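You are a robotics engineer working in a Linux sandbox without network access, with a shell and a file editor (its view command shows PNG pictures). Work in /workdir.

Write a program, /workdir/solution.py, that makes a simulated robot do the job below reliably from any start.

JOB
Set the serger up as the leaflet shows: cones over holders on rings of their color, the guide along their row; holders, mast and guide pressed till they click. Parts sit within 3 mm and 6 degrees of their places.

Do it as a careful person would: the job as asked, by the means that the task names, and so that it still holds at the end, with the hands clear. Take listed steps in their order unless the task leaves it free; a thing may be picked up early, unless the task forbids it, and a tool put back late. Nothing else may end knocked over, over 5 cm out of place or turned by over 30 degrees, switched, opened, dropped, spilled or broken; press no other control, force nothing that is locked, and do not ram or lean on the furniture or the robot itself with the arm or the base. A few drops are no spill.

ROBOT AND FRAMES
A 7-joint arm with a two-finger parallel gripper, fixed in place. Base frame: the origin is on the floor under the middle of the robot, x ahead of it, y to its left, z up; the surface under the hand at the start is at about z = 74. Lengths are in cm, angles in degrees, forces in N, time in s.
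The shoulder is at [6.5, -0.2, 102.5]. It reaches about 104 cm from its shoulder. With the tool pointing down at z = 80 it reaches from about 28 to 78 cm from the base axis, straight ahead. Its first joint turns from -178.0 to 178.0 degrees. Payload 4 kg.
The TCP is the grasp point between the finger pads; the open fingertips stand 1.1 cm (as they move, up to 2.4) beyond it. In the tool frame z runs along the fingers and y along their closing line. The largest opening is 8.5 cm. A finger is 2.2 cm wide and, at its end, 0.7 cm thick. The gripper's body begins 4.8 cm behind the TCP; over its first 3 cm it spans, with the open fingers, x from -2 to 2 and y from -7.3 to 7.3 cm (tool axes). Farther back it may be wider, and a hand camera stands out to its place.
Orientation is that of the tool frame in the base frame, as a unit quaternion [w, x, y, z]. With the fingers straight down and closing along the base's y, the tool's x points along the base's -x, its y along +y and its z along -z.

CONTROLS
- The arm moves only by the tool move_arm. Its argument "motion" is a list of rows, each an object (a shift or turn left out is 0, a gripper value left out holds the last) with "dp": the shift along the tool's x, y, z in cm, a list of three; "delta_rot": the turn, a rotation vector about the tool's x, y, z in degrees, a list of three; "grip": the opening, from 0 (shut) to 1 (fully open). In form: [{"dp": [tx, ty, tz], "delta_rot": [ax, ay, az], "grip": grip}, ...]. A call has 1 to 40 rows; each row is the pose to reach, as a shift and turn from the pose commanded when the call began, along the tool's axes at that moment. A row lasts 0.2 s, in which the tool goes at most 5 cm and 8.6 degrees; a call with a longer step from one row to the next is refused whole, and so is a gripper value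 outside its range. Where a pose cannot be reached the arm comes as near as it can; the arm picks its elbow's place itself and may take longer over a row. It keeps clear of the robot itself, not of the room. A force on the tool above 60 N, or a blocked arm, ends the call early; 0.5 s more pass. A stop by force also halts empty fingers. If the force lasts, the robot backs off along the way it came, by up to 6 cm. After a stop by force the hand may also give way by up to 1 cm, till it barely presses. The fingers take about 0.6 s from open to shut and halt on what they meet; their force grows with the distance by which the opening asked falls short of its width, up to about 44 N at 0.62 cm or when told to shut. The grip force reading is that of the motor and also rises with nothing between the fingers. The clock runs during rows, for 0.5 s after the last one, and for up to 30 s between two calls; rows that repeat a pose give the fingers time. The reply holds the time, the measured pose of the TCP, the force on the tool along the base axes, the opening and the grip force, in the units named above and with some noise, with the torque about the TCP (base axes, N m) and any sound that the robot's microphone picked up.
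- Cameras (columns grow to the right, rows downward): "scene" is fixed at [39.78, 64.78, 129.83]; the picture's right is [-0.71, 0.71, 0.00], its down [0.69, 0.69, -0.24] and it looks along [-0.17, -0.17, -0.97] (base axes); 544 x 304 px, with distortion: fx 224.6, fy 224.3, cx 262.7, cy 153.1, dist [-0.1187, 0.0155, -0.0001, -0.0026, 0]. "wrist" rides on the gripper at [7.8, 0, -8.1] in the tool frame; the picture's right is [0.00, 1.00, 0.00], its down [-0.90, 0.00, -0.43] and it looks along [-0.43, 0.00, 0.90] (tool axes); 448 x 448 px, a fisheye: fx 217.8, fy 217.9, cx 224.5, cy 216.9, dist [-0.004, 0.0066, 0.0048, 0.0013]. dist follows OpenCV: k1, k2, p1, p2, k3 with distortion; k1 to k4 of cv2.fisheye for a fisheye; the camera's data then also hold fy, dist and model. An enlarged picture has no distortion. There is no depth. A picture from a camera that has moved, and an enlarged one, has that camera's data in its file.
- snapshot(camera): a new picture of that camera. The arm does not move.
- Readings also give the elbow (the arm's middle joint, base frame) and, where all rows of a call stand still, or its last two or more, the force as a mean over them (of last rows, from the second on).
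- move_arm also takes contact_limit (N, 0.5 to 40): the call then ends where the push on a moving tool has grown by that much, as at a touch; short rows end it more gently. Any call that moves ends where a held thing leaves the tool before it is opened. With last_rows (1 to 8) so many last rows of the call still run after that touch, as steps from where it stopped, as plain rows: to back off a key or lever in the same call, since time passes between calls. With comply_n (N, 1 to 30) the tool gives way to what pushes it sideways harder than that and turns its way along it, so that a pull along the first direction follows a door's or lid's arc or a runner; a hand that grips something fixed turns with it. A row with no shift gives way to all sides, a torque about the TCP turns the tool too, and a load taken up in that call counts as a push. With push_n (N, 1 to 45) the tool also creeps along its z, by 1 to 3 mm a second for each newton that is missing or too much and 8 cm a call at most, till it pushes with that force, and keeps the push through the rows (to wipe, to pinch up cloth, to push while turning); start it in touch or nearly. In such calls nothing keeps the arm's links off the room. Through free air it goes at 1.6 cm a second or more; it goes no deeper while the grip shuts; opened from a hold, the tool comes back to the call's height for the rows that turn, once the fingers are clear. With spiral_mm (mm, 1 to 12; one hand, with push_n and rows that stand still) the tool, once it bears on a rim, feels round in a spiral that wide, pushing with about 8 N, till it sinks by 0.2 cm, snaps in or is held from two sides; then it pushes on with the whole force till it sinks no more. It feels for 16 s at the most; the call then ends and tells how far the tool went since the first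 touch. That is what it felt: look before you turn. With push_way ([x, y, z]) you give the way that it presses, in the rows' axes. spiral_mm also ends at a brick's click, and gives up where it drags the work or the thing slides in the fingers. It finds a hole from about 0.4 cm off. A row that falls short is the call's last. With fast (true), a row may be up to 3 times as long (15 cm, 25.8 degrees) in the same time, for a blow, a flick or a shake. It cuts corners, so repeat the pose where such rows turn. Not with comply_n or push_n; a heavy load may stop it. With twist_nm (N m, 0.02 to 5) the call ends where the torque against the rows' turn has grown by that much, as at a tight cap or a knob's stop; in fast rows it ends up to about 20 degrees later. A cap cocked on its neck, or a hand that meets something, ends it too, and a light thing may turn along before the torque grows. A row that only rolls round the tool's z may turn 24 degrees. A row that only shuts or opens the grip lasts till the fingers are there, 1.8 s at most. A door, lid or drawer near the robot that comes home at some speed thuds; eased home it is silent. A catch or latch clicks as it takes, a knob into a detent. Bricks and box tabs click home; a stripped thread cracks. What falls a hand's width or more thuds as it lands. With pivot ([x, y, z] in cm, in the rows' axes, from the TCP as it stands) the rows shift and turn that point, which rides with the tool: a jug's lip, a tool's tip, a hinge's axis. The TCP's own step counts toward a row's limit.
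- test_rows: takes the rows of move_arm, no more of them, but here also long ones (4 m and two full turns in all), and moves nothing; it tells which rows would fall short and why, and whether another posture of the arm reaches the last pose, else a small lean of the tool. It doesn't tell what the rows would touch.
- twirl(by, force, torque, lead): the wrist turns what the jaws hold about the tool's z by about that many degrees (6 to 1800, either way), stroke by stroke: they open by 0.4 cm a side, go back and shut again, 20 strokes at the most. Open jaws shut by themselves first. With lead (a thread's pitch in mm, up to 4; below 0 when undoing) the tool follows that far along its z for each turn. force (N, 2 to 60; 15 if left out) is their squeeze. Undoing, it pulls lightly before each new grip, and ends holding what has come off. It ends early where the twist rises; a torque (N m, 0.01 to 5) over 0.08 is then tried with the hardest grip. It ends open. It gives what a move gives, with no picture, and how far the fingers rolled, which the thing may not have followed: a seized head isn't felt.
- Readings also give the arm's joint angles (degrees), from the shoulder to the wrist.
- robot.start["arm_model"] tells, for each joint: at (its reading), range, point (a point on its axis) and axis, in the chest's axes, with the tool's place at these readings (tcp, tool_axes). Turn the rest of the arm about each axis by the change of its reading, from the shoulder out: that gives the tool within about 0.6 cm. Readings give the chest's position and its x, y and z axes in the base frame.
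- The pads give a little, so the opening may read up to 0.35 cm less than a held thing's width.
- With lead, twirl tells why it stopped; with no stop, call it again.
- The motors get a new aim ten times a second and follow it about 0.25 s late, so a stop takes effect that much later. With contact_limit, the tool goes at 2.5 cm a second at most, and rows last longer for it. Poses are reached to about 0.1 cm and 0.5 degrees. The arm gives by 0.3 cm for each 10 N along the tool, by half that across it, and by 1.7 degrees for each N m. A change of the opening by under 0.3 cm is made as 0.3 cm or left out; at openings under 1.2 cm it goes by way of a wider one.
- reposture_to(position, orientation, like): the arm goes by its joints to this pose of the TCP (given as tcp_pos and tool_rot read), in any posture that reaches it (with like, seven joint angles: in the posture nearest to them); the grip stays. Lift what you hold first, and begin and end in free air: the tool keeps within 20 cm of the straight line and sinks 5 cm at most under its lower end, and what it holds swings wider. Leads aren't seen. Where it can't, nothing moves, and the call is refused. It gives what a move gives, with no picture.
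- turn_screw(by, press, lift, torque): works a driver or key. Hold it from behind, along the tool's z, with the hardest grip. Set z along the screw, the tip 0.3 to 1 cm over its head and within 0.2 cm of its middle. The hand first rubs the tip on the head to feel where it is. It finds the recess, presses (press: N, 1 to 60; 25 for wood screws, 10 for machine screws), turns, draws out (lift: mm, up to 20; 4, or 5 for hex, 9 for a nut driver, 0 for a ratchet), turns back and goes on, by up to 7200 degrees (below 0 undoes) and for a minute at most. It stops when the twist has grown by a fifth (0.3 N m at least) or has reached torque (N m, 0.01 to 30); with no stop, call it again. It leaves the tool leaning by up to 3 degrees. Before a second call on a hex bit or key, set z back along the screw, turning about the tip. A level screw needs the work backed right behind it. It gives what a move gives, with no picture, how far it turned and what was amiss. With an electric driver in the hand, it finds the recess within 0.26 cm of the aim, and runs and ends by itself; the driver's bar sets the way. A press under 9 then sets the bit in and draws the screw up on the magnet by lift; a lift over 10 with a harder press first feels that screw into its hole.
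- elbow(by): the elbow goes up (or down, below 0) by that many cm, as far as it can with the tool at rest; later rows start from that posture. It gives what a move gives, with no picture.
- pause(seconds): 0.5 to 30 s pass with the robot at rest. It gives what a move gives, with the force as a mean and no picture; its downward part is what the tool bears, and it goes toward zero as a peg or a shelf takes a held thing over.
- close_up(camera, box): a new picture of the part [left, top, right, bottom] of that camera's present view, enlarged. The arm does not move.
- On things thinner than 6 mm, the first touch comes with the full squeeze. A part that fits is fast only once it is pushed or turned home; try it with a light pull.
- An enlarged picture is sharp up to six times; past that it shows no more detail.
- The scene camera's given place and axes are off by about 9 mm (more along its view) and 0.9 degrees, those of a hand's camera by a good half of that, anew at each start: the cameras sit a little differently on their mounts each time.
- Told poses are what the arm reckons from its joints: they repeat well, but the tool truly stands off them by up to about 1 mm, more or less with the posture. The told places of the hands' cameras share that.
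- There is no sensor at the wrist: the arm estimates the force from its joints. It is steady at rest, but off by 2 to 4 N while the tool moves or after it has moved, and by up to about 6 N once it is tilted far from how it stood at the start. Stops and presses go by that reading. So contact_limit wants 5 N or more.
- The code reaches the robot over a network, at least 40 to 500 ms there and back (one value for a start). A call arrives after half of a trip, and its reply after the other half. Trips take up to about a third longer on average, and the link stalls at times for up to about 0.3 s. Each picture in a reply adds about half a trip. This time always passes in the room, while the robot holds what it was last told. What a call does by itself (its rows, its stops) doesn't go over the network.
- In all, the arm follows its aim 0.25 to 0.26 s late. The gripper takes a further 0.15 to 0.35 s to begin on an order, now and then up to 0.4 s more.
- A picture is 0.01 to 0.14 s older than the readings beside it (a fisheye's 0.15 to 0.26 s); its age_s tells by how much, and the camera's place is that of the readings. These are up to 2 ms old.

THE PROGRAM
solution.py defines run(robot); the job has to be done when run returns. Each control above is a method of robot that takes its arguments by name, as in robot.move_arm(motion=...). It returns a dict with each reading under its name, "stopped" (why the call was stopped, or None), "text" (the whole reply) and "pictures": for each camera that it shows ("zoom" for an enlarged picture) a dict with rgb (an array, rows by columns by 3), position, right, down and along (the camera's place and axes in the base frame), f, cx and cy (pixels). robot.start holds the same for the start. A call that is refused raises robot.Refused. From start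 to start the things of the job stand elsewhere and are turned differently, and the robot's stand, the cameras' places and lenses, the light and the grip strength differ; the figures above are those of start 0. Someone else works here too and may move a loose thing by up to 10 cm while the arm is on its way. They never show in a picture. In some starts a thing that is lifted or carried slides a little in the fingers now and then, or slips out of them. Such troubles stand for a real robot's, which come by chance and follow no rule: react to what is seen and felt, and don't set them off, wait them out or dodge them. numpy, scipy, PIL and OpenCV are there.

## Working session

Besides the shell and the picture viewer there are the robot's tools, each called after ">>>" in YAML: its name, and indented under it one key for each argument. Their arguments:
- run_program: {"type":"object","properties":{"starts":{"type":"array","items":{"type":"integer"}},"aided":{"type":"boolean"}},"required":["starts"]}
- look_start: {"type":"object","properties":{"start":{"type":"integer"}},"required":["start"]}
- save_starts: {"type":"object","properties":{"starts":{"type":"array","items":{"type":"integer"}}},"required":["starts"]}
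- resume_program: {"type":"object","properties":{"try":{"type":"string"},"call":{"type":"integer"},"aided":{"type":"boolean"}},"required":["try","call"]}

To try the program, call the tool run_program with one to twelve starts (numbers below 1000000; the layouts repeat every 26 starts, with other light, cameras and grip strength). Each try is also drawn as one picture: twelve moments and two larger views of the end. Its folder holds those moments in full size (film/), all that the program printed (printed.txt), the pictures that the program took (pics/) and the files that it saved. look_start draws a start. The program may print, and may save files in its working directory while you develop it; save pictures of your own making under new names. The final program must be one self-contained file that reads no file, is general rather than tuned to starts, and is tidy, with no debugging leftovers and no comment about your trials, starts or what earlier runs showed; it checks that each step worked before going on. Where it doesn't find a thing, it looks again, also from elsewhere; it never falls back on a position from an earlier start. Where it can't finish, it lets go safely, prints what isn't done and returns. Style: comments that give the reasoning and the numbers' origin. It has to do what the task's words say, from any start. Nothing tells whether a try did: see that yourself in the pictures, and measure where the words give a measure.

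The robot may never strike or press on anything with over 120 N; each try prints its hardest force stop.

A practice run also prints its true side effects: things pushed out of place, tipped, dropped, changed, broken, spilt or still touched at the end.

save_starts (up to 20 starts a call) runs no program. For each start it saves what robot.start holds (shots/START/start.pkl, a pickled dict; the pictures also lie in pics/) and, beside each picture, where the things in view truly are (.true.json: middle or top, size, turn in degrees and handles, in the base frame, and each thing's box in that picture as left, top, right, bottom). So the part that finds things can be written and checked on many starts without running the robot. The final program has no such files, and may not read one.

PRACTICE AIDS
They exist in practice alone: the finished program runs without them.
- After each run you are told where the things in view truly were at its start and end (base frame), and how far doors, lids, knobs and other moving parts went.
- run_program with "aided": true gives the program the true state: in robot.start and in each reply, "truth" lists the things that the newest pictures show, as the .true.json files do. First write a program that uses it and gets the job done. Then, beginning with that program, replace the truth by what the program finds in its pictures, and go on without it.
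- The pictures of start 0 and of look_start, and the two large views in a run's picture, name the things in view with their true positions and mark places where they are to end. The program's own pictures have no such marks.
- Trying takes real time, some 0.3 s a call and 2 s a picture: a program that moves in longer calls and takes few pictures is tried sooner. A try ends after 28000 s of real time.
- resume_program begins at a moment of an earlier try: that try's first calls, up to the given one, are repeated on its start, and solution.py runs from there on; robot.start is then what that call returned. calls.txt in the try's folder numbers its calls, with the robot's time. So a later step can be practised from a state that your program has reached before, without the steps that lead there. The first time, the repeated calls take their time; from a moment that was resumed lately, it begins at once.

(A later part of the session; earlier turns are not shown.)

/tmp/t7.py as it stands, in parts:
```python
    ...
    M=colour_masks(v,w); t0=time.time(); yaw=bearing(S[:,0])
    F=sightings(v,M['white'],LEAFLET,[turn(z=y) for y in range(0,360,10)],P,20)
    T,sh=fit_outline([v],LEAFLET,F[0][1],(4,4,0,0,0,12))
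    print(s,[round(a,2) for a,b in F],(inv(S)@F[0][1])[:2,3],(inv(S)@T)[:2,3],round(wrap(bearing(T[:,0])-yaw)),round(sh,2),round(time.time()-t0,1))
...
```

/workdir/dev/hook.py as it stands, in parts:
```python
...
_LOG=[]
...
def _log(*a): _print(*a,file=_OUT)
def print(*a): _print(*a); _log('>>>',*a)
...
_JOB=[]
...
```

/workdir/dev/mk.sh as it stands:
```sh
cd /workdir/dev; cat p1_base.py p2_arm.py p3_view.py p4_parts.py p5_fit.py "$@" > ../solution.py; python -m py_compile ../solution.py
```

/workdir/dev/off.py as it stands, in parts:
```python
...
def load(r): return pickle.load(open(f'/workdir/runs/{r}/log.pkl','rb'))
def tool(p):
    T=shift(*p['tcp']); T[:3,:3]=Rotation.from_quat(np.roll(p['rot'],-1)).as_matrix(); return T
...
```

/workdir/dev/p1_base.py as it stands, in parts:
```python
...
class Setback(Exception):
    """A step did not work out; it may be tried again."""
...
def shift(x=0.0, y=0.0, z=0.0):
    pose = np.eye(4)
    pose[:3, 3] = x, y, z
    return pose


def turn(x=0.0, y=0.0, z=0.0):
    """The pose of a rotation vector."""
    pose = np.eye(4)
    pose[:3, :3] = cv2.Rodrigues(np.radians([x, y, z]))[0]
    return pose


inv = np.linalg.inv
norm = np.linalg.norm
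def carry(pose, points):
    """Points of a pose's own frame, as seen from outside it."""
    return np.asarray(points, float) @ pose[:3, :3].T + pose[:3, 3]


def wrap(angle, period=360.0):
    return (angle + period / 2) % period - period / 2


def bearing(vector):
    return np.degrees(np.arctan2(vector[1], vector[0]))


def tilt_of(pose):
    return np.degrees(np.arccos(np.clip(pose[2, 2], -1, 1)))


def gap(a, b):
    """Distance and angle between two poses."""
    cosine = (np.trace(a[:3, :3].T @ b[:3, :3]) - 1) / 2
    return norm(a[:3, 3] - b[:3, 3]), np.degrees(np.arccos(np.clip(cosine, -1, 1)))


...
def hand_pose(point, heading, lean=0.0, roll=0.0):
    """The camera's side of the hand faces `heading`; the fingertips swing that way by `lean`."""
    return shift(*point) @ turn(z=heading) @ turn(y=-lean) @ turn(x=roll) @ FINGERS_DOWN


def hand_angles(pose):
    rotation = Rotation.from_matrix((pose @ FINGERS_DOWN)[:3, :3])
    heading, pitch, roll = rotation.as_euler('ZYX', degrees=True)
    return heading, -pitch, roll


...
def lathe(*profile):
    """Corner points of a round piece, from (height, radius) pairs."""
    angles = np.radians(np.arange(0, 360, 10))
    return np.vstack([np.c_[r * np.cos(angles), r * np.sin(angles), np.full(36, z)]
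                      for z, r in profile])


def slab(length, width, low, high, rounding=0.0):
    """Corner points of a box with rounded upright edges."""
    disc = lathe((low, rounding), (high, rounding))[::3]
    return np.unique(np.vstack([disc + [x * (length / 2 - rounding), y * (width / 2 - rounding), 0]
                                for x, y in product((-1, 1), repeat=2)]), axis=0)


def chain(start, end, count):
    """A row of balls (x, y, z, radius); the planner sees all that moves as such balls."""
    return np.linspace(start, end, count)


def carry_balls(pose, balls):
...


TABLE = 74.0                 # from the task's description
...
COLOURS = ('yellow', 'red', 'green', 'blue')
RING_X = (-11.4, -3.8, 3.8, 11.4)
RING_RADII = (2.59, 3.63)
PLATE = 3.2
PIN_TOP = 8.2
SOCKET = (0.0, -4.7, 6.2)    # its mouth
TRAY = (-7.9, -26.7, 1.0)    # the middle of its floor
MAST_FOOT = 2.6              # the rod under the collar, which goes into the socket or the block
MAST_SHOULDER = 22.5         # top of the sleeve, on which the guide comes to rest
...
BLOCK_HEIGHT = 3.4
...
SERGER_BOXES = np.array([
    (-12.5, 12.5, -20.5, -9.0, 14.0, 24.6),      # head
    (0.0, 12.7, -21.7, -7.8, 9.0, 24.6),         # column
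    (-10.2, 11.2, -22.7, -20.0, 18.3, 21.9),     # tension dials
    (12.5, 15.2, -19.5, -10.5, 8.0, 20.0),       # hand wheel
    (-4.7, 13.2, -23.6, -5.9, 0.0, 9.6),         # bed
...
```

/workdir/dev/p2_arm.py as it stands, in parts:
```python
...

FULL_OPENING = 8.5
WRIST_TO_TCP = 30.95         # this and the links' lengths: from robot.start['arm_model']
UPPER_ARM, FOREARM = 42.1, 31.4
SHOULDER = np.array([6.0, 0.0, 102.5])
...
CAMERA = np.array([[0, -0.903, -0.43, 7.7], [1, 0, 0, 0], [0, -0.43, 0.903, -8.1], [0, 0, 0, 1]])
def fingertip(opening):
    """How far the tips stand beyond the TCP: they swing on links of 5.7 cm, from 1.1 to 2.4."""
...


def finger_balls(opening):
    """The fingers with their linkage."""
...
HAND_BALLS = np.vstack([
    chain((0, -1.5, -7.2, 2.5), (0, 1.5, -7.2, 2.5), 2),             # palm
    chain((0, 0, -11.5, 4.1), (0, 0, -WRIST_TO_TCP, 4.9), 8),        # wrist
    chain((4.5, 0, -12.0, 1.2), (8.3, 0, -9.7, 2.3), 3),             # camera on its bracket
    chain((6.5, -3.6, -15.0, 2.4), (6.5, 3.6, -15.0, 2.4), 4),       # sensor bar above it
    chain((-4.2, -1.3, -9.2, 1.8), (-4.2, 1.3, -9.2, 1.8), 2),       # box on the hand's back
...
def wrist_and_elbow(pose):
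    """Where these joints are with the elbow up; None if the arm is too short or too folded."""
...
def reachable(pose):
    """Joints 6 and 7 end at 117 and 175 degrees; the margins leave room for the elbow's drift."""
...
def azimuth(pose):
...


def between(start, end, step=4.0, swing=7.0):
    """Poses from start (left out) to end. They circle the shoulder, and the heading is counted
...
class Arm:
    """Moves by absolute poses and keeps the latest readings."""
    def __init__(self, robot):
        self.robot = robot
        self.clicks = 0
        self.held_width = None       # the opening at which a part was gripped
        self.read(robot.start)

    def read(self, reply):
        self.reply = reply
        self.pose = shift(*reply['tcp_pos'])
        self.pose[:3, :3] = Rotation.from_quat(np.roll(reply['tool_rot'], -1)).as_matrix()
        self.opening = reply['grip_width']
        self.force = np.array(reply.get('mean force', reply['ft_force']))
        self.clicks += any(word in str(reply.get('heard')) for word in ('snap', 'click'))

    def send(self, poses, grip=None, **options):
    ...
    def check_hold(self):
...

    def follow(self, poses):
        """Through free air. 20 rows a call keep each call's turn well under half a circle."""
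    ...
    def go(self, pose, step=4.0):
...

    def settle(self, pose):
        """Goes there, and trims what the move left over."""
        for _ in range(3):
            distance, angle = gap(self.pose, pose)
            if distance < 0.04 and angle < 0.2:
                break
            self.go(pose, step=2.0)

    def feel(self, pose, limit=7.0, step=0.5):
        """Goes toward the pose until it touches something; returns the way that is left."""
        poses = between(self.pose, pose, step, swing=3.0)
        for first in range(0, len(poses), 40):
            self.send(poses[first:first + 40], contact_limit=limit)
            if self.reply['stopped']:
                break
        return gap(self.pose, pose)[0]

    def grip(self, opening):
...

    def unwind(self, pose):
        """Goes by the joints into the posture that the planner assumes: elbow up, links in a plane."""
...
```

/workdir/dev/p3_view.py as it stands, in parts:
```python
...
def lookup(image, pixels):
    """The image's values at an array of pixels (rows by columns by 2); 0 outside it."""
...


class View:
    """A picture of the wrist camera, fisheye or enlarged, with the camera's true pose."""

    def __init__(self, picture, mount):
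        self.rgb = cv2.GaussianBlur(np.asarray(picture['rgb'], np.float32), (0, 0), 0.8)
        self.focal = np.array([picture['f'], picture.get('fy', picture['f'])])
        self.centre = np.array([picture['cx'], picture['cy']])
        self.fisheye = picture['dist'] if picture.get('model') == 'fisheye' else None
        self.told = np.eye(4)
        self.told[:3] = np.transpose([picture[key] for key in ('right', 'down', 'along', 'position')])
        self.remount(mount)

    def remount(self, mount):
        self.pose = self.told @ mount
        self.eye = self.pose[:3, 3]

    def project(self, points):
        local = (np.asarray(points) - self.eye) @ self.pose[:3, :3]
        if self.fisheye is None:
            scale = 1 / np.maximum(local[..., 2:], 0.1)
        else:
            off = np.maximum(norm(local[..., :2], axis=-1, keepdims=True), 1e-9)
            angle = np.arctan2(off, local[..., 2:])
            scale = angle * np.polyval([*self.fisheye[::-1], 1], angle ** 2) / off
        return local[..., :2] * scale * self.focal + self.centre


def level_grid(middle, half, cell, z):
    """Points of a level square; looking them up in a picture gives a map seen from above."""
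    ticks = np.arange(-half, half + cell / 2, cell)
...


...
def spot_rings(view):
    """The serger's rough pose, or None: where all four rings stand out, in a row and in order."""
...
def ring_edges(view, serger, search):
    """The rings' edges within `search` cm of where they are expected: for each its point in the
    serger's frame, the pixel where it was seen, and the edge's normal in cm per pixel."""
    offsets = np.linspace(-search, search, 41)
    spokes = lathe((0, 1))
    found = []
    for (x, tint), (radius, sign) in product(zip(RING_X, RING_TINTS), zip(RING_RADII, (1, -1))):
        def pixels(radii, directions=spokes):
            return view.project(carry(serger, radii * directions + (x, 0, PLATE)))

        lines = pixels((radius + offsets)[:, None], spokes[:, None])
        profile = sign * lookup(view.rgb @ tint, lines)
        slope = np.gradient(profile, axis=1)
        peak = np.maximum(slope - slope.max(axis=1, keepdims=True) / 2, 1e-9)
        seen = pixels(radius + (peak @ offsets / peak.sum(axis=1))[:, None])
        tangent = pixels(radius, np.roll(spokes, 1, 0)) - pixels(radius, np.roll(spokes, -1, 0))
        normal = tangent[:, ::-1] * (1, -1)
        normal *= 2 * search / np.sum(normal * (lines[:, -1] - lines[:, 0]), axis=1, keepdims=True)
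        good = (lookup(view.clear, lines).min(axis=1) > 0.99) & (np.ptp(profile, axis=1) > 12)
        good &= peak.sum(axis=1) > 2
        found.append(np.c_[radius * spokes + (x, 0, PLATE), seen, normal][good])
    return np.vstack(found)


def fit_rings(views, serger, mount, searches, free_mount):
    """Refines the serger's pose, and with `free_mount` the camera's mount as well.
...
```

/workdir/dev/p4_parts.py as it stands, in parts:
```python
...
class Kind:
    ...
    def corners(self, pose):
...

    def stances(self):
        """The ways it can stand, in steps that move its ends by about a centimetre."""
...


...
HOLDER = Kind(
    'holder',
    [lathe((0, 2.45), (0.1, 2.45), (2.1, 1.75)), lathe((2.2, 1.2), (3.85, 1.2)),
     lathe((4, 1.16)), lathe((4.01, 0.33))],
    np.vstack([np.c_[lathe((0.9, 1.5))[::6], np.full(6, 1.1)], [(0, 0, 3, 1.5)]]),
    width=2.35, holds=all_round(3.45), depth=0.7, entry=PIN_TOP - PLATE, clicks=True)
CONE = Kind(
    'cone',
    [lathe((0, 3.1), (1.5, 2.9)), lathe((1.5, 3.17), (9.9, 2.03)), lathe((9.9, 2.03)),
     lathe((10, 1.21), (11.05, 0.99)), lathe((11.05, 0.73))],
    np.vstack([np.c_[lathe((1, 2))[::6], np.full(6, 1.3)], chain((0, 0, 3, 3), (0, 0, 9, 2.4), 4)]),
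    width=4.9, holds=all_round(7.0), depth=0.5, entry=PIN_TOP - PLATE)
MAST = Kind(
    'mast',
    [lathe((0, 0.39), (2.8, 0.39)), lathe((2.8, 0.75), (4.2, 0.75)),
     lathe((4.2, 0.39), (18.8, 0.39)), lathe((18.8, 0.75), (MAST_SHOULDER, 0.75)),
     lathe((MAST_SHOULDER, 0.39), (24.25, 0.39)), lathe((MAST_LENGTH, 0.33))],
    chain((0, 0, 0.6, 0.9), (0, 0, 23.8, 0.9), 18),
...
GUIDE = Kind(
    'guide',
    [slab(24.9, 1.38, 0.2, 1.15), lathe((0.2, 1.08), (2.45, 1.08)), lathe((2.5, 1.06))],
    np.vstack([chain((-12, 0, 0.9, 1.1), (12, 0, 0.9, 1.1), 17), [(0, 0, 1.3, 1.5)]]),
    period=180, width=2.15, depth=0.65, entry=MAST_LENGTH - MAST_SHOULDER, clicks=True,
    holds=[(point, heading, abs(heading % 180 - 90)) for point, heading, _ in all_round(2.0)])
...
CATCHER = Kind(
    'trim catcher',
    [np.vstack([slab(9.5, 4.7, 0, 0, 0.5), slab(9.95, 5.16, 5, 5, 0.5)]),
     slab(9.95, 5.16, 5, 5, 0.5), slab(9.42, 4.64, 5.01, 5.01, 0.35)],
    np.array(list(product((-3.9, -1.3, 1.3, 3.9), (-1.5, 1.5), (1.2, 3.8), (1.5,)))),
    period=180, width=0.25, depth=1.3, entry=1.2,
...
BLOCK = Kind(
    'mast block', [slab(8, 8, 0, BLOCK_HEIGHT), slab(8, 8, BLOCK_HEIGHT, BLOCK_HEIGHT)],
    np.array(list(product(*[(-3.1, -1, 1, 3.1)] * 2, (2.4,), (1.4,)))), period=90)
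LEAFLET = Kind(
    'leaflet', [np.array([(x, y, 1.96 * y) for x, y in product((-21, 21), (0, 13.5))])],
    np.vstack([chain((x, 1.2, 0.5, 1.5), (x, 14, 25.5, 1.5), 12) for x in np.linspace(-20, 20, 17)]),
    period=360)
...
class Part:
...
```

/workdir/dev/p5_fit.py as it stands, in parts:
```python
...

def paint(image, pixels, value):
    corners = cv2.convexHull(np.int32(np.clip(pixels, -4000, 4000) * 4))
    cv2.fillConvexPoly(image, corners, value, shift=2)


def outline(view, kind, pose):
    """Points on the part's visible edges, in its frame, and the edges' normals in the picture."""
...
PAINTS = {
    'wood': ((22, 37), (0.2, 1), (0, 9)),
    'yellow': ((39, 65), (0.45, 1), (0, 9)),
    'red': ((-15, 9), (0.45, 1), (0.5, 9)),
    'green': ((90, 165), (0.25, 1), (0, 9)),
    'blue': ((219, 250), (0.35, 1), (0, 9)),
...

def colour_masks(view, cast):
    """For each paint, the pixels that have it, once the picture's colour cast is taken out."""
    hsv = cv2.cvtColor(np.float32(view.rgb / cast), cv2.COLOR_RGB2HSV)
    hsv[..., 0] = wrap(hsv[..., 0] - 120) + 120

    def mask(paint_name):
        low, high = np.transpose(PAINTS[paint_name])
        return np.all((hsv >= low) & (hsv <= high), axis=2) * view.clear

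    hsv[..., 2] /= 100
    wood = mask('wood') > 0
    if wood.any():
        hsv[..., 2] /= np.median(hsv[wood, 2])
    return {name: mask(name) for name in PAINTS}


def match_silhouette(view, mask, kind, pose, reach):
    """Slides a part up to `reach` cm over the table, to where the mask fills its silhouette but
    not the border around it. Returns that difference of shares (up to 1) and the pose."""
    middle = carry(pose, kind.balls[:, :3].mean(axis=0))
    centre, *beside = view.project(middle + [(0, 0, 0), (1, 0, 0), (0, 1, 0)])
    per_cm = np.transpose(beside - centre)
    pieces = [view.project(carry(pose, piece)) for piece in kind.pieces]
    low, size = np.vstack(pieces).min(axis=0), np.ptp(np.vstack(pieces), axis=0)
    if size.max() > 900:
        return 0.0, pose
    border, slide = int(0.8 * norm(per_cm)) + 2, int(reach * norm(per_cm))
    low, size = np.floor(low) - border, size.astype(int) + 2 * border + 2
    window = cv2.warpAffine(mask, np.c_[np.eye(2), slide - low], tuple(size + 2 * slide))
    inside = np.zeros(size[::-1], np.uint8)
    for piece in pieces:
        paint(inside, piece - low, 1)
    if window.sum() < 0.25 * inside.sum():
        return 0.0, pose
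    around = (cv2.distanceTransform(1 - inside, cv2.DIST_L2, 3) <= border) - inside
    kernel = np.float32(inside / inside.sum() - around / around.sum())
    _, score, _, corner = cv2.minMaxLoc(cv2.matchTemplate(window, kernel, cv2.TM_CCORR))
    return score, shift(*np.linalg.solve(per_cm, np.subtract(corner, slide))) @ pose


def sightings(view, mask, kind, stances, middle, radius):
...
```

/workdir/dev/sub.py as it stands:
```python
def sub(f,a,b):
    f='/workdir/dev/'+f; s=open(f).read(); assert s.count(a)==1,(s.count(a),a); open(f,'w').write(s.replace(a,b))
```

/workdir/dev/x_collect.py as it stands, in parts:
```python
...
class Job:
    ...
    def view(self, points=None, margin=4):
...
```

View /tmp/a.png

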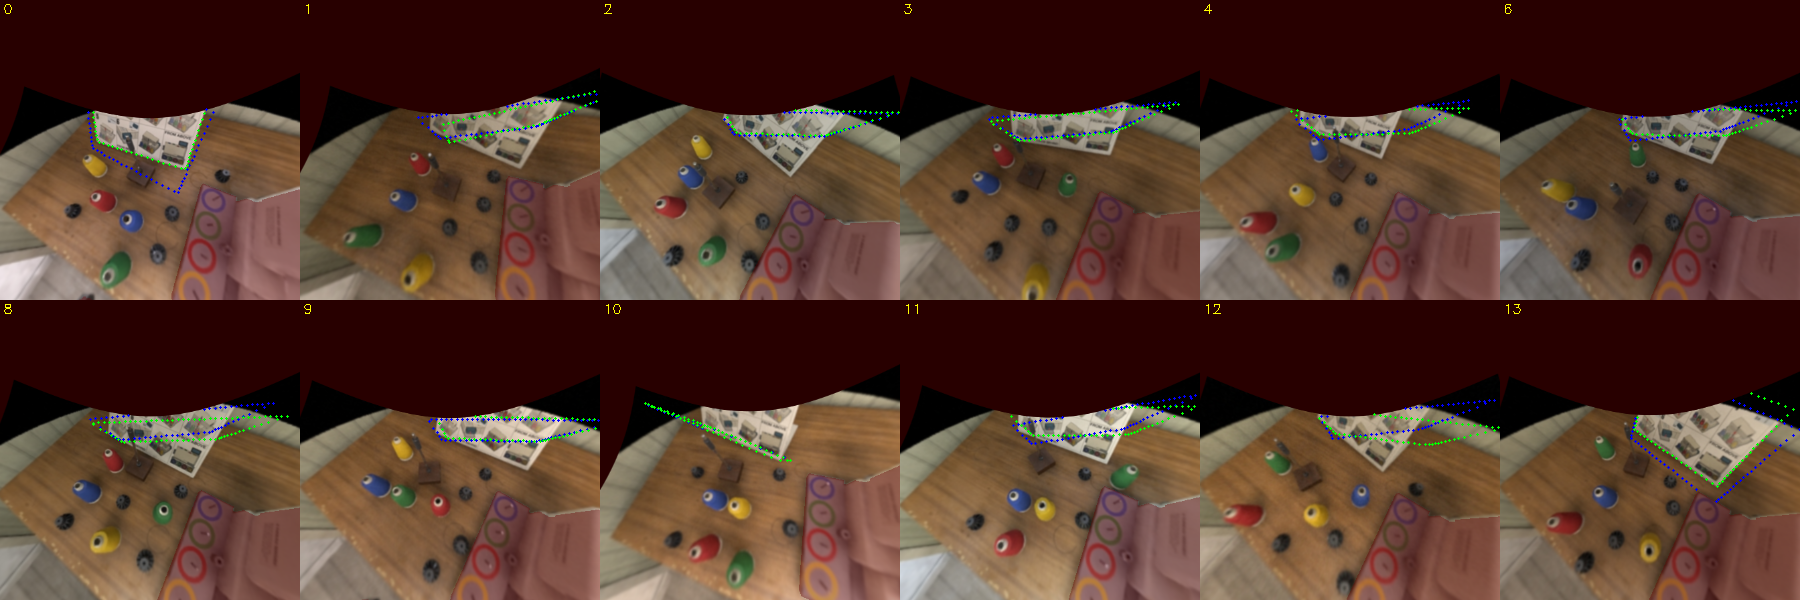

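```bash
cd /workdir; python - <<'EOF'
s=open('/workdir/dev/p5_fit.py').read()
a=s.index('def colour_masks')
new='''def colour_masks(view, cast):
    """For each paint two layers: the pixels that have it, and those that suit as the
    surroundings of a part of that paint (wood fully, any other colour by half)."""
    hsv = cv2.cvtColor(np.float32(view.rgb / cast / 100), cv2.COLOR_RGB2HSV)
    hsv[..., 0] = wrap(hsv[..., 0] - 120) + 120

    def mask(name):
        low, high = np.transpose(PAINTS[name])
        return np.all((hsv >= low) & (hsv <= high), axis=2) * view.clear

    wood = mask('wood')
    if wood.any():
        hsv[..., 2] /= np.median(hsv[wood > 0, 2])
    return {name: (mask(name), (1 - mask(name)) * (1 + wood) / 2) for name in PAINTS}


def match_silhouette(view, layers, kind, pose, reach):
    """Slides a part up to `reach` cm over the table, to where its silhouette has its colour and
    the border around it has the table's. Returns a score (up to 1) and the pose."""
    middle = kind.corners(pose).mean(axis=0)
    centre, *beside = view.project(middle + [(0, 0, 0), (1, 0, 0), (0, 1, 0)])
    per_cm = np.transpose(beside - centre)
    pieces = [view.project(carry(pose, piece)) for piece in kind.pieces]
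    low, size = np.vstack(pieces).min(axis=0), np.ptp(np.vstack(pieces), axis=0)
    if size.max() > 900 or abs(centre).max() > 900:
        return 0.0, pose
    border, slide = int(0.8 * norm(per_cm)) + 2, int(reach * norm(per_cm))
    low, size = np.floor(low) - border, size.astype(int) + 2 * border + 2
    windows = [cv2.warpAffine(layer, np.c_[np.eye(2), slide - low], tuple(size + 2 * slide))
               for layer in layers]
    inside = np.zeros(size[::-1], np.uint8)
    for piece in pieces:
        paint(inside, piece - low, 1)
    if windows[0].sum() < 0.25 * inside.sum():
        return 0.0, pose
    around = (cv2.distanceTransform(1 - inside, cv2.DIST_L2, 3) <= border) - inside
    shares = [cv2.matchTemplate(window, np.float32(area / area.sum()), cv2.TM_CCORR)
              for window, area in zip(windows, (inside, around))]
    _, score, _, corner = cv2.minMaxLoc(shares[0] * shares[1] ** 2)
    return score, shift(*np.linalg.solve(per_cm, np.subtract(corner, slide))) @ pose


def sightings(view, layers, kind, stances, middle, radius):
    """Where a part may be, in one of its stances, around a spot on the table; best first."""
    def best_at(spot, reach):
        return max((match_silhouette(view, layers, kind, shift(*spot[:2], TABLE) @ stance, reach)
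                    for stance in stances), key=itemgetter(0))

    cell = max(5.0, np.ptp(kind.corners(stances[0])[:, 0]) / 3)
    spots = level_grid(middle, cell * round(radius / cell), cell, TABLE).reshape(-1, 3)
    found = []
    for spot in spots[norm(spots[:, :2] - middle[:2], axis=1) < radius + cell / 2]:
        score, pose = best_at(spot, 0.55 * cell)
        for _ in range(2 * (score > 0.15)):      # the silhouette changes as the part is moved
            score, pose = best_at(pose[:, 3], 0.3 * cell)
        found.append((score, pose))
    best = []
    for score, pose in sorted(found, key=itemgetter(0), reverse=True):
        if score > 0.1 and all(gap(pose, other[1])[0] > 0.6 * cell for other in best):
            best.append((score, pose))
    return best
'''
open('/workdir/dev/p5_fit.py','w').write(s[:a]+new)
EOF
sed -i 's/product((-21, 21), (0, 13.5))/product((-21, 21), (0, 4))/' dev/p4_parts.py
sed -i 's/for y in range(0,360,10)\]/for y in yaw+np.arange(-120,-59,4)]/; s/(4,4,0,0,0,12)/(1.5,1.5,0,0,0,5)/' /tmp/t7.py; python /tmp/t7.py & python /tmp/t4.py > /tmp/o; wait; cat /tmp/o
```

```text
0 [0.27, 0.22, 0.21, 0.2, 0.17, 0.17, 0.16, 0.15, 0.15, 0.15, 0.15, 0.14, 0.14, 0.13, 0.13, 0.13, 0.13, 0.12, 0.12, 0.11, 0.11, 0.11, 0.11] [17.25 31.88] [18.1  31.98] -86 0.9 3.6
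1 [0.3, 0.23, 0.22, 0.22, 0.14, 0.13, 0.13, 0.12, 0.12, 0.11, 0.1] [25.29 18.51] [25.55 19.99] -104 0.86 1.7
2 [0.28, 0.11] [23.58 27.45] [24.73 28.68] -99 0.91 1.0
3 [0.27, 0.24, 0.24, 0.23, 0.23, 0.23, 0.15, 0.15, 0.13, 0.13, 0.13, 0.13, 0.13, 0.12, 0.11, 0.11, 0.11, 0.11, 0.11, 0.11] [24.92 25.26] [25.11 25.27] -71 0.88 3.8
4 [0.32, 0.25, 0.2, 0.14, 0.12, 0.12, 0.12] [23.19 35.32] [23.24 35.33] -84 0.9 1.8
6 [0.3, 0.24, 0.22, 0.13, 0.12, 0.12, 0.11] [26.54 23.9 ] [26.98 24.06] -81 0.81 1.9
8 [0.26, 0.21, 0.14, 0.14] [19.78 28.82] [19.83 28.58] -91 0.9 0.9
9 [0.29, 0.24, 0.22, 0.21, 0.14, 0.12, 0.11, 0.1, 0.1] [27.63 17.56] [28.08 17.82] -85 0.84 1.8
10 [0.28, 0.24, 0.23, 0.21, 0.2, 0.19, 0.16, 0.15, 0.15, 0.14, 0.14, 0.13, 0.13, 0.12, 0.12, 0.12, 0.11, 0.11, 0.11, 0.11, 0.1] [24.75 34.02] [24.87 34.27] -104 0.79 3.4
11 [0.28, 0.21, 0.21, 0.21, 0.2, 0.2, 0.15, 0.14, 0.14, 0.14, 0.13, 0.13, 0.12, 0.12, 0.12, 0.12, 0.11, 0.1] [25.05 25.83] [25.43 25.89] -90 0.9 3.7
12 [0.28, 0.25, 0.18, 0.15, 0.12, 0.11, 0.11] [24.22 31.01] [24.68 31.77] -101 0.81 2.0
13 [0.29, 0.23, 0.22, 0.21, 0.2, 0.13, 0.12, 0.11, 0.11, 0.1] [24.01 17.87] [24.68 19.54] -97 0.87 2.0
holder 80 [0.21 0.3  0.69 0.81] err [0.21 0.63 1.23 0.   0.   0.  ] false 289 [(0.55, 9, [16.0, 20.0]), (0.53, 6, [1.0, 29.0]), (0.51, 9, [17.0, 42.0]), (0.48, 3, [15.0, 18.0]), (0.46, 3, [16.0, 40.0]), (0.44, 1, [15.0, 32.0])] 0.3
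mast block 24 [0.5  0.66 0.72 0.78] err [0.3  0.53 0.59 4.   5.   5.  ] false 77 [(0.43, 1, [8.0, 26.0]), (0.16, 8, [10.0, 36.0]), (0.15, 13, [7.0, 27.0]), (0.15, 11, [-9.0, 21.0]), (0.15, 10, [11.0, 39.0]), (0.15, 9, [13.0, 23.0])] 2.0
cone 86 [0.23 0.44 0.59 0.64] err [0.19 0.42 1.3  0.   0.   0.  ] false 158 [(0.33, 12, [1.0, 42.0]), (0.29, 1, [-13.0, 39.0]), (0.27, 2, [-10.0, 18.0]), (0.25, 12, [-14.0, 36.0]), (0.24, 0, [-14.0, 22.0]), (0.22, 6, [-8.0, 40.0])] 0.6
guide 12 [0.76 0.79 0.83 0.86] err [0.11 0.2  0.22 1.   2.   2.  ] false 127 [(0.64, 6, [7.0, -36.0]), (0.63, 9, [3.0, -34.0]), (0.63, 3, [-3.0, -34.0]), (0.62, 4, [13.0, -43.0]), (0.61, 12, [2.0, -45.0]), (0.6, 10, [5.0, -31.0])] 8.6
trim catcher 12 [0.6  0.62 0.83 0.85] err [ 0.12  0.44  0.74  1.5   7.15 11.  ] false 52 [(0.43, 9, [6.0, -54.0]), (0.42, 8, [3.0, -49.0]), (0.39, 13, [-1.0, -45.0]), (0.39, 10, [-13.0, -51.0]), (0.37, 12, [15.0, -27.0]), (0.34, 10, [-14.0, -45.0])] 2.1
```

```bash
cd /workdir; ls dev; wc -l dev/p*.py; grep -h "commanded" -r runs/00[3-7]*/printed.txt | cut -c1-420 | sort | uniq | head -5; python - <<'EOF'
import pickle
d=pickle.load(open('/workdir/shots/0/start.pkl','rb')); print(d.keys()); print({k:v for k,v in d['pictures']['wrist'].items() if k!='rgb'})
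EOF
```

```text
calib.py
geo.py
hook.py
lib0.py
lmont.py
mk.sh
mont.py
off.py
p1_base.py
p2_arm.py
p3_view.py
p4_parts.py
p5_fit.py
pm.py
sub.py
x2.py
x_collect.py
x_job.py
  138 dev/p1_base.py
  160 dev/p2_arm.py
  127 dev/p3_view.py
   82 dev/p4_parts.py
  171 dev/p5_fit.py
   12 dev/pm.py
  690 total
dict_keys(['stopped', 'text', 'time_s', 'tcp_pos', 'tool_rot', 'ft_force', 'ft_torque', 'grip_width', 'finger_force', 'joint angles', 'elbow', 'chest position', 'chest axes', 'pictures', 'arm_model'])
{'position': array([ 14.73,  40.05, 110.6 ]), 'right': array([0.0034, 1.    , 0.0014]), 'down': array([ 0.903 , -0.0037,  0.4298]), 'along': array([ 4.298e-01, -3.000e-04, -9.030e-01]), 'f': 217.8, 'cx': 224.5, 'cy': 216.9, 'fy': 217.9, 'dist': array([-0.004 ,  0.0066,  0.0048,  0.0013]), 'model': 'fisheye', 'age_s': 0.229}
```

```bash
cd /workdir; cat > dev/p6_bench.py <<'EOF'


# ---------------------------------------------------------------- planning

OVERHEAD = TABLE + 37        # 8 cm over the tallest thing, the guide on its mast
LEANS = (0, 10, -10, 20, -20, 30, 36)        # the farthest parts are only reached with a lean
PINS = np.vstack([chain((x, 0, PLATE, 0.5), (x, 0, PIN_TOP - 0.4, 0.5), 5) for x in RING_X])


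def arm_balls(pose, opening):
    wrist, elbow = wrist_and_elbow(pose)
    return np.vstack([carry_balls(pose, np.vstack([finger_balls(opening), HAND_BALLS])),
                      chain((*wrist, 5), (*elbow, 5.5), 6)])


def raised(pose, z):
    """The pose lifted to at least that height, and drawn toward the robot as far as it has to be."""
    pose = shift(z=max(0, z - pose[2, 3])) @ pose
    outward = turn(z=azimuth(pose))[:3, 0]
    poses = (shift(*way * outward) @ pose for way in sorted(range(-30, 30, 2), key=abs))
    return next(filter(reachable, poses), pose)


def vantage(spot, swing=0.0):
    """A pose over everything from which the hand points at the spot."""
    poses = [hand_pose(spot, bearing(spot - SHOULDER) + swing, lean)
             @ shift(z=(spot[2] - OVERHEAD) / np.cos(np.radians(lean)))
             for lean in (15, 20, 5, 28, -5, 36)]
    return next(filter(reachable, poses), raised(poses[0], OVERHEAD))


class Bench:
    """What is known of the things on the table, and which poses and paths keep clear of them."""

    def __init__(self):
        self.serger = None
        self.leaflet, self.block = Part(LEAFLET, 'white'), Part(BLOCK, 'brown')
        self.mast, self.guide, self.catcher = Part(MAST, 'black'), Part(GUIDE, 'white'), Part(CATCHER, 'teal')
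        self.cones = [Part(CONE, colour) for colour in COLOURS]
        self.holders = [Part(HOLDER, 'black') for _ in COLOURS]
        # Tall things first: once found, they can't be taken for the small ones.
        self.parts = [self.leaflet, self.block, self.mast, *self.cones, self.catcher, self.guide,
                      *self.holders]

    def clearances(self, balls, without=None):
        """Each ball's distance from the nearest thing on the table."""
        others = np.vstack([carry_balls(self.serger, PINS)] + [
            carry_balls(part.pose, part.kind.balls)
            for part in self.parts if part is not without and part.pose is not None])
        to_parts = (cdist(balls[:, :3], others[:, :3]) - others[:, 3]).min(axis=1)
        local = carry(inv(self.serger), balls[:, :3])[:, None]
        outside = np.maximum(SERGER_BOXES[:, ::2] - local, local - SERGER_BOXES[:, 1::2])
        return np.minimum(to_parts, norm(np.maximum(outside, 0), axis=2).min(axis=1)) - balls[:, 3]

    def cost(self, part, place, grasp):
        """How awkward it is to come straight down on the part at that place, with that grasp."""
        pose = place @ grasp
        if not (reachable(pose) and reachable(shift(z=9) @ pose)):
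            return np.inf
        balls = arm_balls(pose, part.kind.width + GAPE)
        if min(balls[:, 2] - balls[:, 3]) < TABLE:
            return np.inf
        room = np.min([self.clearances(balls + (0, 0, z, 0), part) for z in range(0, 27, 3)], axis=0)
        if room.min() < -0.2:                # the balls are about that much too large
            return np.inf
        sight = chain((*(pose @ CAMERA)[:3, 3], 0.5), (*place[:3, 3], 0.5), 20)[:14]
        return (10 * np.sum(np.maximum(2 - room, 0) ** 3)
                + 300 * (self.clearances(sight, part).min() < 0)
                + abs(wrap(hand_angles(pose)[0] - azimuth(pose))) / 10)

    def best_turn(self, part, seat, grasp):
        """Of the turns that look the same, the one in which the part is easiest to put there."""
        seats = [seat @ turn(z=spin) for spin in range(0, 360, part.kind.period or 15)]
        return min(((self.cost(part, turned, grasp), turned) for turned in seats), key=itemgetter(0))

    def best_grasp(self, part, seat):
        """The hand's pose in the part's frame that suits both picking it up and seating it."""
        kind = part.kind
        best, least = None, np.inf
        for lean in LEANS:
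            at_seat = None
            for point, heading, cost in kind.holds:
                # Leaning dips one corner of the fingertips; the grasp rises to make up for it.
                grasp = (shift(z=0.9 * abs(np.sin(np.radians(lean)))) @ hand_pose(point, heading, lean)
                         @ shift(z=kind.depth - fingertip(kind.width)))
                cost += 3 * abs(lean) + self.cost(part, part.pose, grasp)
                if cost >= least:
                    continue
                if at_seat is None or kind.period:
                    at_seat, _ = self.best_turn(part, seat, grasp)
                if cost + at_seat < least:
                    best, least = grasp, cost + at_seat
        if best is None:
            raise Setback('there is no room for the hand')
        return best

    def route(self, start, goal, opening, part=None, hold=None, lowest=0.0):
        """Up, across and down, no higher than it takes to clear everything by 2.5 cm."""
        def room(pose):
            balls = arm_balls(pose, opening)
            if part is not None:
                balls = np.vstack([balls, carry_balls(pose @ hold, part.kind.balls)])
            return self.clearances(balls, part).min()

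        for z in np.arange(max(lowest, min(start[2, 3], goal[2, 3])), TABLE + 58, 3):
            up, over = raised(start, z), raised(goal, z)
            legs = between(start, up), between(up, over), between(over, goal)
            if not all(map(reachable, legs[1])) or None in map(wrist_and_elbow, legs[0] + legs[2]):
                continue
            if (min(map(room, between(up, over, 2.0, 4.0))) > 2.5
                    and min(map(room, legs[0] + legs[2])) > min(0, room(legs[0][0]), room(goal)) - 0.5):
                return sum(legs, [])
        raise Setback('there is no free way')


# ---------------------------------------------------------------- looking

# Spots to look at, in the serger's frame: behind the rings, in front, then all around.
SEARCH_SPOTS = ((-6, 10), (16, 24), (0, 42), (0, -40), (20, 0), (-16, 28), (-16, -8), (-14, -34),
                (20, -32), (0, -64), (0, 64))
FOUND = 0.5                  # share of an outline on edges: about 0.7 for a part, 0.3 by chance


class Eyes:
    """Keeps the bench's knowledge up to date with the wrist camera."""

    def __init__(self, robot, arm, bench):
        self.robot, self.arm, self.bench = robot, arm, bench
        self.mount, self.cast = np.eye(4), np.ones(3)
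        self.lens = View(robot.start['pictures']['wrist'], self.mount)
        self.lens.told = inv(arm.pose) @ self.lens.told          # so it projects from the tool's frame

    def look(self, points=None, margin=0.0):
        """The whole fisheye picture, or an enlargement of the points with `margin` cm around."""
        if points is None:
            picture = self.robot.snapshot(camera='wrist')['pictures']['wrist']
        else:
            points = carry(inv(self.arm.pose), points)
            size = min(self.lens.rgb.shape[:2]) - 1
            pixels = np.clip(self.lens.project(points), 0, size)
            border = self.lens.focal[0] * margin / norm(points - self.lens.eye, axis=1).min()
            half = np.clip(np.ptp(pixels, axis=0).max() / 2 + border, size / 12, size / 2)
            middle = np.clip((pixels.min(axis=0) + pixels.max(axis=0)) / 2, half, size - half)
            box = np.r_[middle - half, middle + half].round().astype(int).tolist()
            picture = self.robot.close_up(camera='wrist', box=box)['pictures']['zoom']
        view = View(picture, self.mount)
        globe = lathe((-0.7, 0.7), (0, 1), (0.7, 0.7))[::4]
        for ball in carry_balls(self.arm.pose, np.vstack([finger_balls(self.arm.opening), HAND_BALLS[:2]])):
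            view.cover(ball[:3] + ball[3] * globe)
        return view

    def find_serger(self):
        """Looks around from high up until the rings show, then calibrates on them."""
        self.arm.follow([shift(z=z) @ self.arm.pose
                         for z in np.linspace(0, OVERHEAD + 7 - self.arm.pose[2, 3], 10)[1:]])
        for around, radius in ((25, 45), (-25, 45), (65, 45), (0, 38), (45, 38), (-55, 45), (95, 45)):
            self.arm.unwind(hand_pose(SHOULDER + carry(turn(z=around), (radius, 0, 14)), around, 20))
            self.arm.follow([self.arm.pose])
            rough = spot_rings(self.look())
            if rough is not None and self.calibrate(rough):
                return
        raise Setback("the serger's rings are nowhere to be seen")

    def calibrate(self, rough):
        """Views with different turns of the hand tell the mount's error from the serger's pose."""
        views = []
        for eye, heading, lean in (((-2, 6, 48), 10, 25), ((0, 8, 42), -80, 10),
                                   ((-8, 4, 42), 0, 30), ((0, 3, 42), 95, 15)):
            self.arm.go(raised(rough @ hand_pose(eye, heading, lean) @ shift(*-CAMERA[:3, 3]), 0))
            views.append(self.look(carry(rough, slab(31, 8, PLATE, PLATE)), 1.5))
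        serger, mount, agreeing = fit_rings(views, rough, self.mount, (1.0, 0.6, 0.35), True)
        if agreeing < 600:                   # of 1152
            return False
        self.bench.serger, self.mount = serger, mount
        self.lens.remount(mount)
        plate = carry(serger, [lathe((PLATE, 1.9)) + (x, 0, 0) for x in RING_X])
        grey = np.median([lookup(view.rgb, view.project(plate)) for view in views], axis=(0, 1, 2))
        self.cast = grey / grey.mean() / PLATE_GREY
        return True

    def inspect(self, kind, pose, play):
        return fit_outline([self.look(kind.corners(pose), play[0] + 0.5)], kind, pose, play)

    def inspect_loose(self, kind, pose):
        """The exact pose of a part that rests within about 1 cm of `pose`; None if there is none."""
        spin = 100 / np.ptp(kind.corners(pose)[:, :2], axis=0).max()
        pose, share = self.inspect(kind, pose, (1.2, 1.2, 0, 0, 0, spin * bool(kind.period)))
        return pose if share > FOUND else None

    def overview(self, spot, radius):
        """A picture of the table around a spot. Parts that have left their places are forgotten."""
        bench = self.bench
        view = self.look(spot + lathe((0, radius)))
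        for box in SERGER_BOXES:
            view.cover(carry(bench.serger, list(product(*box.reshape(3, 2)))))
        known = [part for part in bench.parts if part.pose is not None]
        shapes = [silhouette(view, part) for part in known]
        alone = view.clear * (np.sum(shapes, axis=0) == 1)
        for part, shape in zip(known, shapes):
            corners = view.project(part.kind.corners(part.pose))
            if (part.seated or part.kind in (MAST, LEAFLET) or corners.min() < 0
                    or corners.max() > len(shape) or alone[shape > 0].mean() < 0.8):
                continue
            layers = colour_layers(view, self.cast, part.paint)
            score, pose = match_silhouette(view, layers, part.kind, part.pose, 3.0)
            if score < 0.15 or gap(pose, part.pose)[0] > 1.5:
                part.pose = None
        if bench.block.pose is None and not bench.mast.seated:
            bench.mast.pose = None
        return view

    def candidates(self, part, view, spot, radius):
        bench = self.bench
        if part is bench.mast:               # steel mirrors the table; its block is easier to see
            if bench.block.pose is not None:
                yield bench.block.pose @ shift(z=BLOCK_HEIGHT - MAST_FOOT)
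            return
        stances = part.kind.stances()
        if part is bench.leaflet:            # it faces the front of the table
            stances = [turn(z=bearing(bench.serger[:, 0]) - yaw) for yaw in range(54, 127, 4)]
        layers = colour_layers(view, self.cast, part.paint)
        yield from sightings(view, layers, part.kind, stances, spot, radius)[:3]

    def scan(self, spot, swing=0.0, radius=27):
        """Looks down on a spot and finds what is missing around it."""
        arm, bench = self.arm, self.bench
        arm.follow(bench.route(arm.pose, vantage(spot, swing), arm.opening, lowest=OVERHEAD))
        arm.grip(FULL_OPENING)               # open fingers hide the least
        view = self.overview(spot, radius)
        for part in sorted(bench.parts, key=lambda part: part.pose is None):
            if part.pose is None:
                poses = (self.inspect_loose(part.kind, pose)
                         for pose in self.candidates(part, view, spot, radius))
                part.pose = next((pose for pose in poses if pose is not None), None)
            if part.pose is not None:
                view.clear *= 1 - silhouette(view, part)

    def search(self, near=None):
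        """Scans one spot after the other, until every part's place is known."""
        spots = [carry(self.bench.serger, (x, y, 0)) for x, y in SEARCH_SPOTS]
        if near is not None:
            near = np.array([near[0], near[1], TABLE])
            spots = sorted([near] + spots, key=lambda spot: norm(spot - near))
        for spot in spots:
            self.scan(spot)
            if all(part.pose is not None for part in self.bench.parts):
                break
EOF
cat > dev/p7_job.py <<'EOF'


# ---------------------------------------------------------------- the job

ATTEMPTS = 7
# Where a part is tried on its pin or socket, whose chamfers take up about a millimetre.
PROBES = np.vstack([np.zeros((2, 3)), lathe((0, 0.15))[::6], lathe((0, 0.3))[::3]])


class Job:
    def __init__(self, robot):
        self.robot = robot
        self.arm, self.bench = Arm(robot), Bench()
        self.eyes = Eyes(robot, self.arm, self.bench)
        self.hold = None                     # the held part's pose in the tool's frame

    def pick(self, part, seat):
        arm, bench, eyes, kind = self.arm, self.bench, self.eyes, part.kind
        eyes.search(near=(arm.pose if part.pose is None else part.pose)[:3, 3])
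        if part.pose is None:
            raise Setback('it is nowhere to be seen')
        grasp = bench.best_grasp(part, seat)
        # At this height the fingertips are still 1.5 cm over the part.
        hover = kind.corners(part.pose)[:, 2].max() + 4 - (part.pose @ grasp)[2, 3]
        arm.grip(kind.width + GAPE)
        arm.follow(bench.route(arm.pose, raised(shift(z=hover + 5) @ part.pose @ grasp, 0), arm.opening))
        # Someone may have moved things meanwhile, so each step down begins with a new look.
        for height in (hover, 0):
            known = [other for other in bench.parts if other.pose is not None]
            eyes.overview(part.pose[:3, 3], 18)
            if part.pose is not None:
                part.pose = eyes.inspect_loose(kind, part.pose)
            if any(other.pose is None for other in known):
                raise Setback('things are no longer where they were')
            if arm.feel(shift(z=height) @ part.pose @ grasp) > 0.4:
                raise Setback('the hand met something on its way down')
        arm.settle(part.pose @ grasp)
        arm.grip(0)
        if not 0.4 * kind.width < arm.opening < kind.width + 0.5:
            part.pose = None
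            raise Setback('the fingers did not close on it')
        self.hold, arm.held_width = inv(arm.pose) @ part.pose, arm.opening
        arm.go(shift(z=5.5) @ arm.pose, step=1.5)

    def measure_hold(self, kind):
        """Finds the part in the fingers. A narrow fit is the more exact; a wide one shows a slide."""
        pose, pads = self.arm.pose @ self.hold, self.arm.pose @ shift(z=1)
        views = [self.eyes.look(kind.corners(pose), 1.0)]
        if kind in (MAST, GUIDE):            # long parts: enlarge the end that has to fit
            views.append(self.eyes.look(carry(pose, lathe((0, 1.5), (3, 1.5))), 0.5))
        spin = bool(kind.period)
        slid, wide = fit_outline(views, kind, pose, (1.0, 0.15, 1.2, 2, 8, 4 * spin), pads)
        pose, narrow = fit_outline(views, kind, pose, (0.2, 0.1, 0.1, 0.5, 0.5, spin), pads)
        if wide > narrow + 0.04:
            pose = slid
        self.hold = inv(self.arm.pose) @ pose
        return pose

    def enter(self, kind, seat):
        """Lowers the part a little past the top of its pin or socket, probing around if it catches."""
        arm = self.arm
        for x, y, _ in PROBES:
            goal = shift(x, y, kind.entry) @ seat @ inv(self.hold)
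            arm.go(shift(z=0.6) @ goal, step=1.0)
            arm.settle(shift(z=0.6) @ goal, self.hold[:3, 3])
            arm.feel(shift(z=-1.5) @ arm.pose, step=0.2)
            offset = (inv(seat) @ self.measure_hold(kind))[:3, 3]
            if offset[2] < kind.entry - 0.5 and norm(offset[:2]) < 0.6:
                return
            arm.go(shift(z=kind.entry + 0.6 - offset[2]) @ arm.pose, step=1.0)
        raise Setback('it does not go into its place')

    def press(self):
        """Presses ever harder, up to the 45 N that a push fit may take (task), until it clicks."""
        arm = self.arm
        down = (-arm.pose[2, :3]).tolist()
        for force in (18, 30, 40, 45, 45):
            if arm.clicked:
                break
            arm.send([arm.pose] * 8, push_n=force, push_way=down)
        arm.send([arm.pose] * 6, push_n=2, push_way=down)        # takes the strain off the arm

    def put(self, part, seat):
        arm, bench, kind = self.arm, self.bench, part.kind
        self.measure_hold(kind)
        cost, seat = bench.best_turn(part, seat, inv(self.hold))
        if cost == np.inf:
            raise Setback('there is no room for the hand at its place')
        over = shift(z=kind.entry + 3.5) @ seat @ inv(self.hold)
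        arm.follow(bench.route(arm.pose, over, arm.opening, part, self.hold))
        self.measure_hold(kind)
        arm.clicked = False
        self.enter(kind, seat)
        height = (arm.pose @ self.hold)[2, 3] - seat[2, 3]
        arm.feel(shift(z=-height - 0.2) @ arm.pose, step=0.3)
        if kind.clicks:
            self.press()
        part.pose = self.measure_hold(kind)
        self.let_go()
        part.pose, share = self.eyes.inspect(kind, part.pose, (0.6, 0.6, 1.5, 2, 2, 6 * bool(kind.period)))
        if share < FOUND:
            part.pose = None
            raise Setback('it is not where it was put')
        distance, _ = gap(part.pose, seat)
        if distance > 0.5 or arm.clicked < kind.clicks:
            raise Setback('it is not home')
        part.seated = True

    def let_go(self):
        self.arm.grip(self.arm.opening + 1.3)
        self.hold = None
        self.arm.go(raised(shift(z=9) @ self.arm.pose, 0), step=2.0)

    def install(self, part, seat):
        for _ in range(ATTEMPTS):
            try:
                if self.hold is None:
                    self.pick(part, seat)
                return self.put(part, seat)
            except (Setback, self.robot.Refused) as setback:
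                print(f'{part.kind.name}: {setback}')
                if isinstance(setback, Slipped):
                    part.pose = self.hold = None
                if self.hold is None:
                    self.let_go()
        raise Setback(f'the {part.kind.name} could not be seated')

    def work(self):
        bench = self.bench
        self.eyes.find_serger()
        self.eyes.search()
        rings = [bench.serger @ shift(x, 0, PLATE) for x in RING_X]
        for parts in (bench.holders, bench.cones):
            for part, ring in list(zip(parts, rings))[::-1]:
                self.install(part, ring)
        socket = bench.serger @ shift(*SOCKET) @ shift(z=-MAST_FOOT)
        self.install(bench.mast, socket)
        self.install(bench.guide, socket @ shift(z=MAST_SHOULDER))
        self.install(bench.catcher, bench.serger @ shift(*TRAY))


def run(robot):
    try:
        Job(robot).work()
        print('done')
    except Setback as setback:
        print('Not done:', setback)
EOF
python - <<'EOF'
import sys; sys.path.insert(0,'/workdir/dev')
from sub import sub
sub('p1_base.py',"PLATE = 3.2\n","PLATE = 3.2\nPLATE_GREY = (0.93, 0.98, 1.09)      # its slightly blue colour under white light\nRING_Z = 3.25\n")
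sub('p3_view.py',"radii * directions + (x, 0, PLATE)","radii * directions + (x, 0, RING_Z)")
sub('p3_view.py',"radius * spokes + (x, 0, PLATE)","radius * spokes + (x, 0, RING_Z)")
sub('p3_view.py',"        self.remount(mount)\n\n","        self.clear = np.ones(self.rgb.shape[:2], np.float32)     # 0 where something is in the way\n        self.remount(mount)\n\n")
sub('p3_view.py',"""        return local[..., :2] * scale * self.focal + self.centre
""","""        return local[..., :2] * scale * self.focal + self.centre

    def cover(self, points):
        paint(self.clear, self.project(points), 0)
""")
pf='''def paint(image, pixels, value):
    corners = cv2.convexHull(np.int32(np.clip(pixels, -4000, 4000) * 4))
    cv2.fillConvexPoly(image, corners, value, shift=2)


'''
sub('p5_fit.py',pf,'''def silhouette(view, part):
    shape = np.zeros_like(view.clear)
    for piece in [*part.kind.pieces, part.kind.balls[:, :3]]:
        paint(shape, view.project(carry(part.pose, piece)), 1)
    return shape


''')
sub('p3_view.py',"class View:",pf+"class View:")
sub('p5_fit.py','''def colour_masks(view, cast):
    """For each paint two layers: the pixels that have it, and those that suit as the
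    surroundings of a part of that paint (wood fully, any other colour by half)."""''','''def colour_layers(view, cast, colour):
    """The pixels of that colour, and those that suit as the surroundings of a part of that
    colour: wood fully, anything else by half."""''')
sub('p5_fit.py',"    return {name: (mask(name), (1 - mask(name)) * (1 + wood) / 2) for name in PAINTS}","    return mask(colour), (1 - mask(colour)) * (1 + wood) / 2")
sub('p5_fit.py',"""        if score > 0.1 and all(gap(pose, other[1])[0] > 0.6 * cell for other in best):
            best.append((score, pose))""","""        if score > 0.22 and all(gap(pose, other)[0] > 0.6 * cell for other in best):
            best.append(pose)""")
sub('p2_arm.py',"FULL_OPENING = 8.5\n","FULL_OPENING = 8.5\nGAPE = 1.6                   # how much wider than a part the fingers are when they come for it\n")
sub('p2_arm.py',"self.clicks = 0","self.clicked = False")
sub('p2_arm.py',"self.clicks += any","self.clicked |= any")
sub('p2_arm.py','''    def settle(self, pose):
        """Goes there, and trims what the move left over."""
        for _ in range(3):
            distance, angle = gap(self.pose, pose)
            if distance < 0.04 and angle < 0.2:
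                break
            self.go(pose, step=2.0)
''','''    def settle(self, pose, point=(0, 0, 0)):
        """Trims the sideways error that a move has left at a point of the tool. The joints stick
        and then overshoot, so each trim is a part of the error only."""
        for _ in range(4):
            error = (carry(pose, point) - carry(self.pose, point))[:2]
            if norm(error) < 0.04:
                break
            self.follow([shift(*0.6 * error) @ self.pose])
''')
sub('p2_arm.py',"""            self.send(poses[first:first + 40], contact_limit=limit)
""","""            self.send(poses[first:first + 40], contact_limit=limit)
            self.check_hold()
""")
sub('hook.py',"_JOB=[]\n","""_JOB=[]
_fo=fit_outline
_NM={'holder':'cone holder','cone':'serger cone','mast':'thread mast','guide':'thread guide'}
def fit_outline(views,kind,pose,play,frame=None):
    F,sh=_fo(views,kind,pose,play,frame); J=_JOB[0]
    for v,p in zip(views,_LOG[-len(views):]):
        P,_=outline(v,kind,F); p['fits'].append((v.project(carry(F,P)),np.full(len(P),sh>FOUND))); p.setdefault('args',[]).append((kind.name,pose,play,frame,F,sh,len(views)))
    ts=[t for t in (J.robot.truth or []) if t['name']==_NM.get(kind.name,kind.name)]; c=np.vstack(kind.pieces); c=carry(F,(c.min(0)+c.max(0))/2); tr=''
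    if ts: t=min(ts,key=lambda t:norm(c-t['centre'])); tr=f"truth off {c-t['centre']} tilt {t['tilt']}"
    B=inv(J.arm.pose) if frame is not None else np.eye(4)
    _log(f"     fit {kind.name} {sh:.2f} at {(inv(J.bench.serger)@F)[:3,3]} tilt {tilt_of(F):.1f} moved {(B@F-B@pose)[:3,3]} {Rotation.from_matrix((B@F@inv(B@pose))[:3,:3]).as_rotvec(degrees=True).round(1)} {tr}")
    return F,sh
""")
EOF
echo 'sh /workdir/dev/mk.sh p6_bench.py p7_job.py hook.py' > dev/b.sh; sh dev/b.sh
```

```text
(no output)
```

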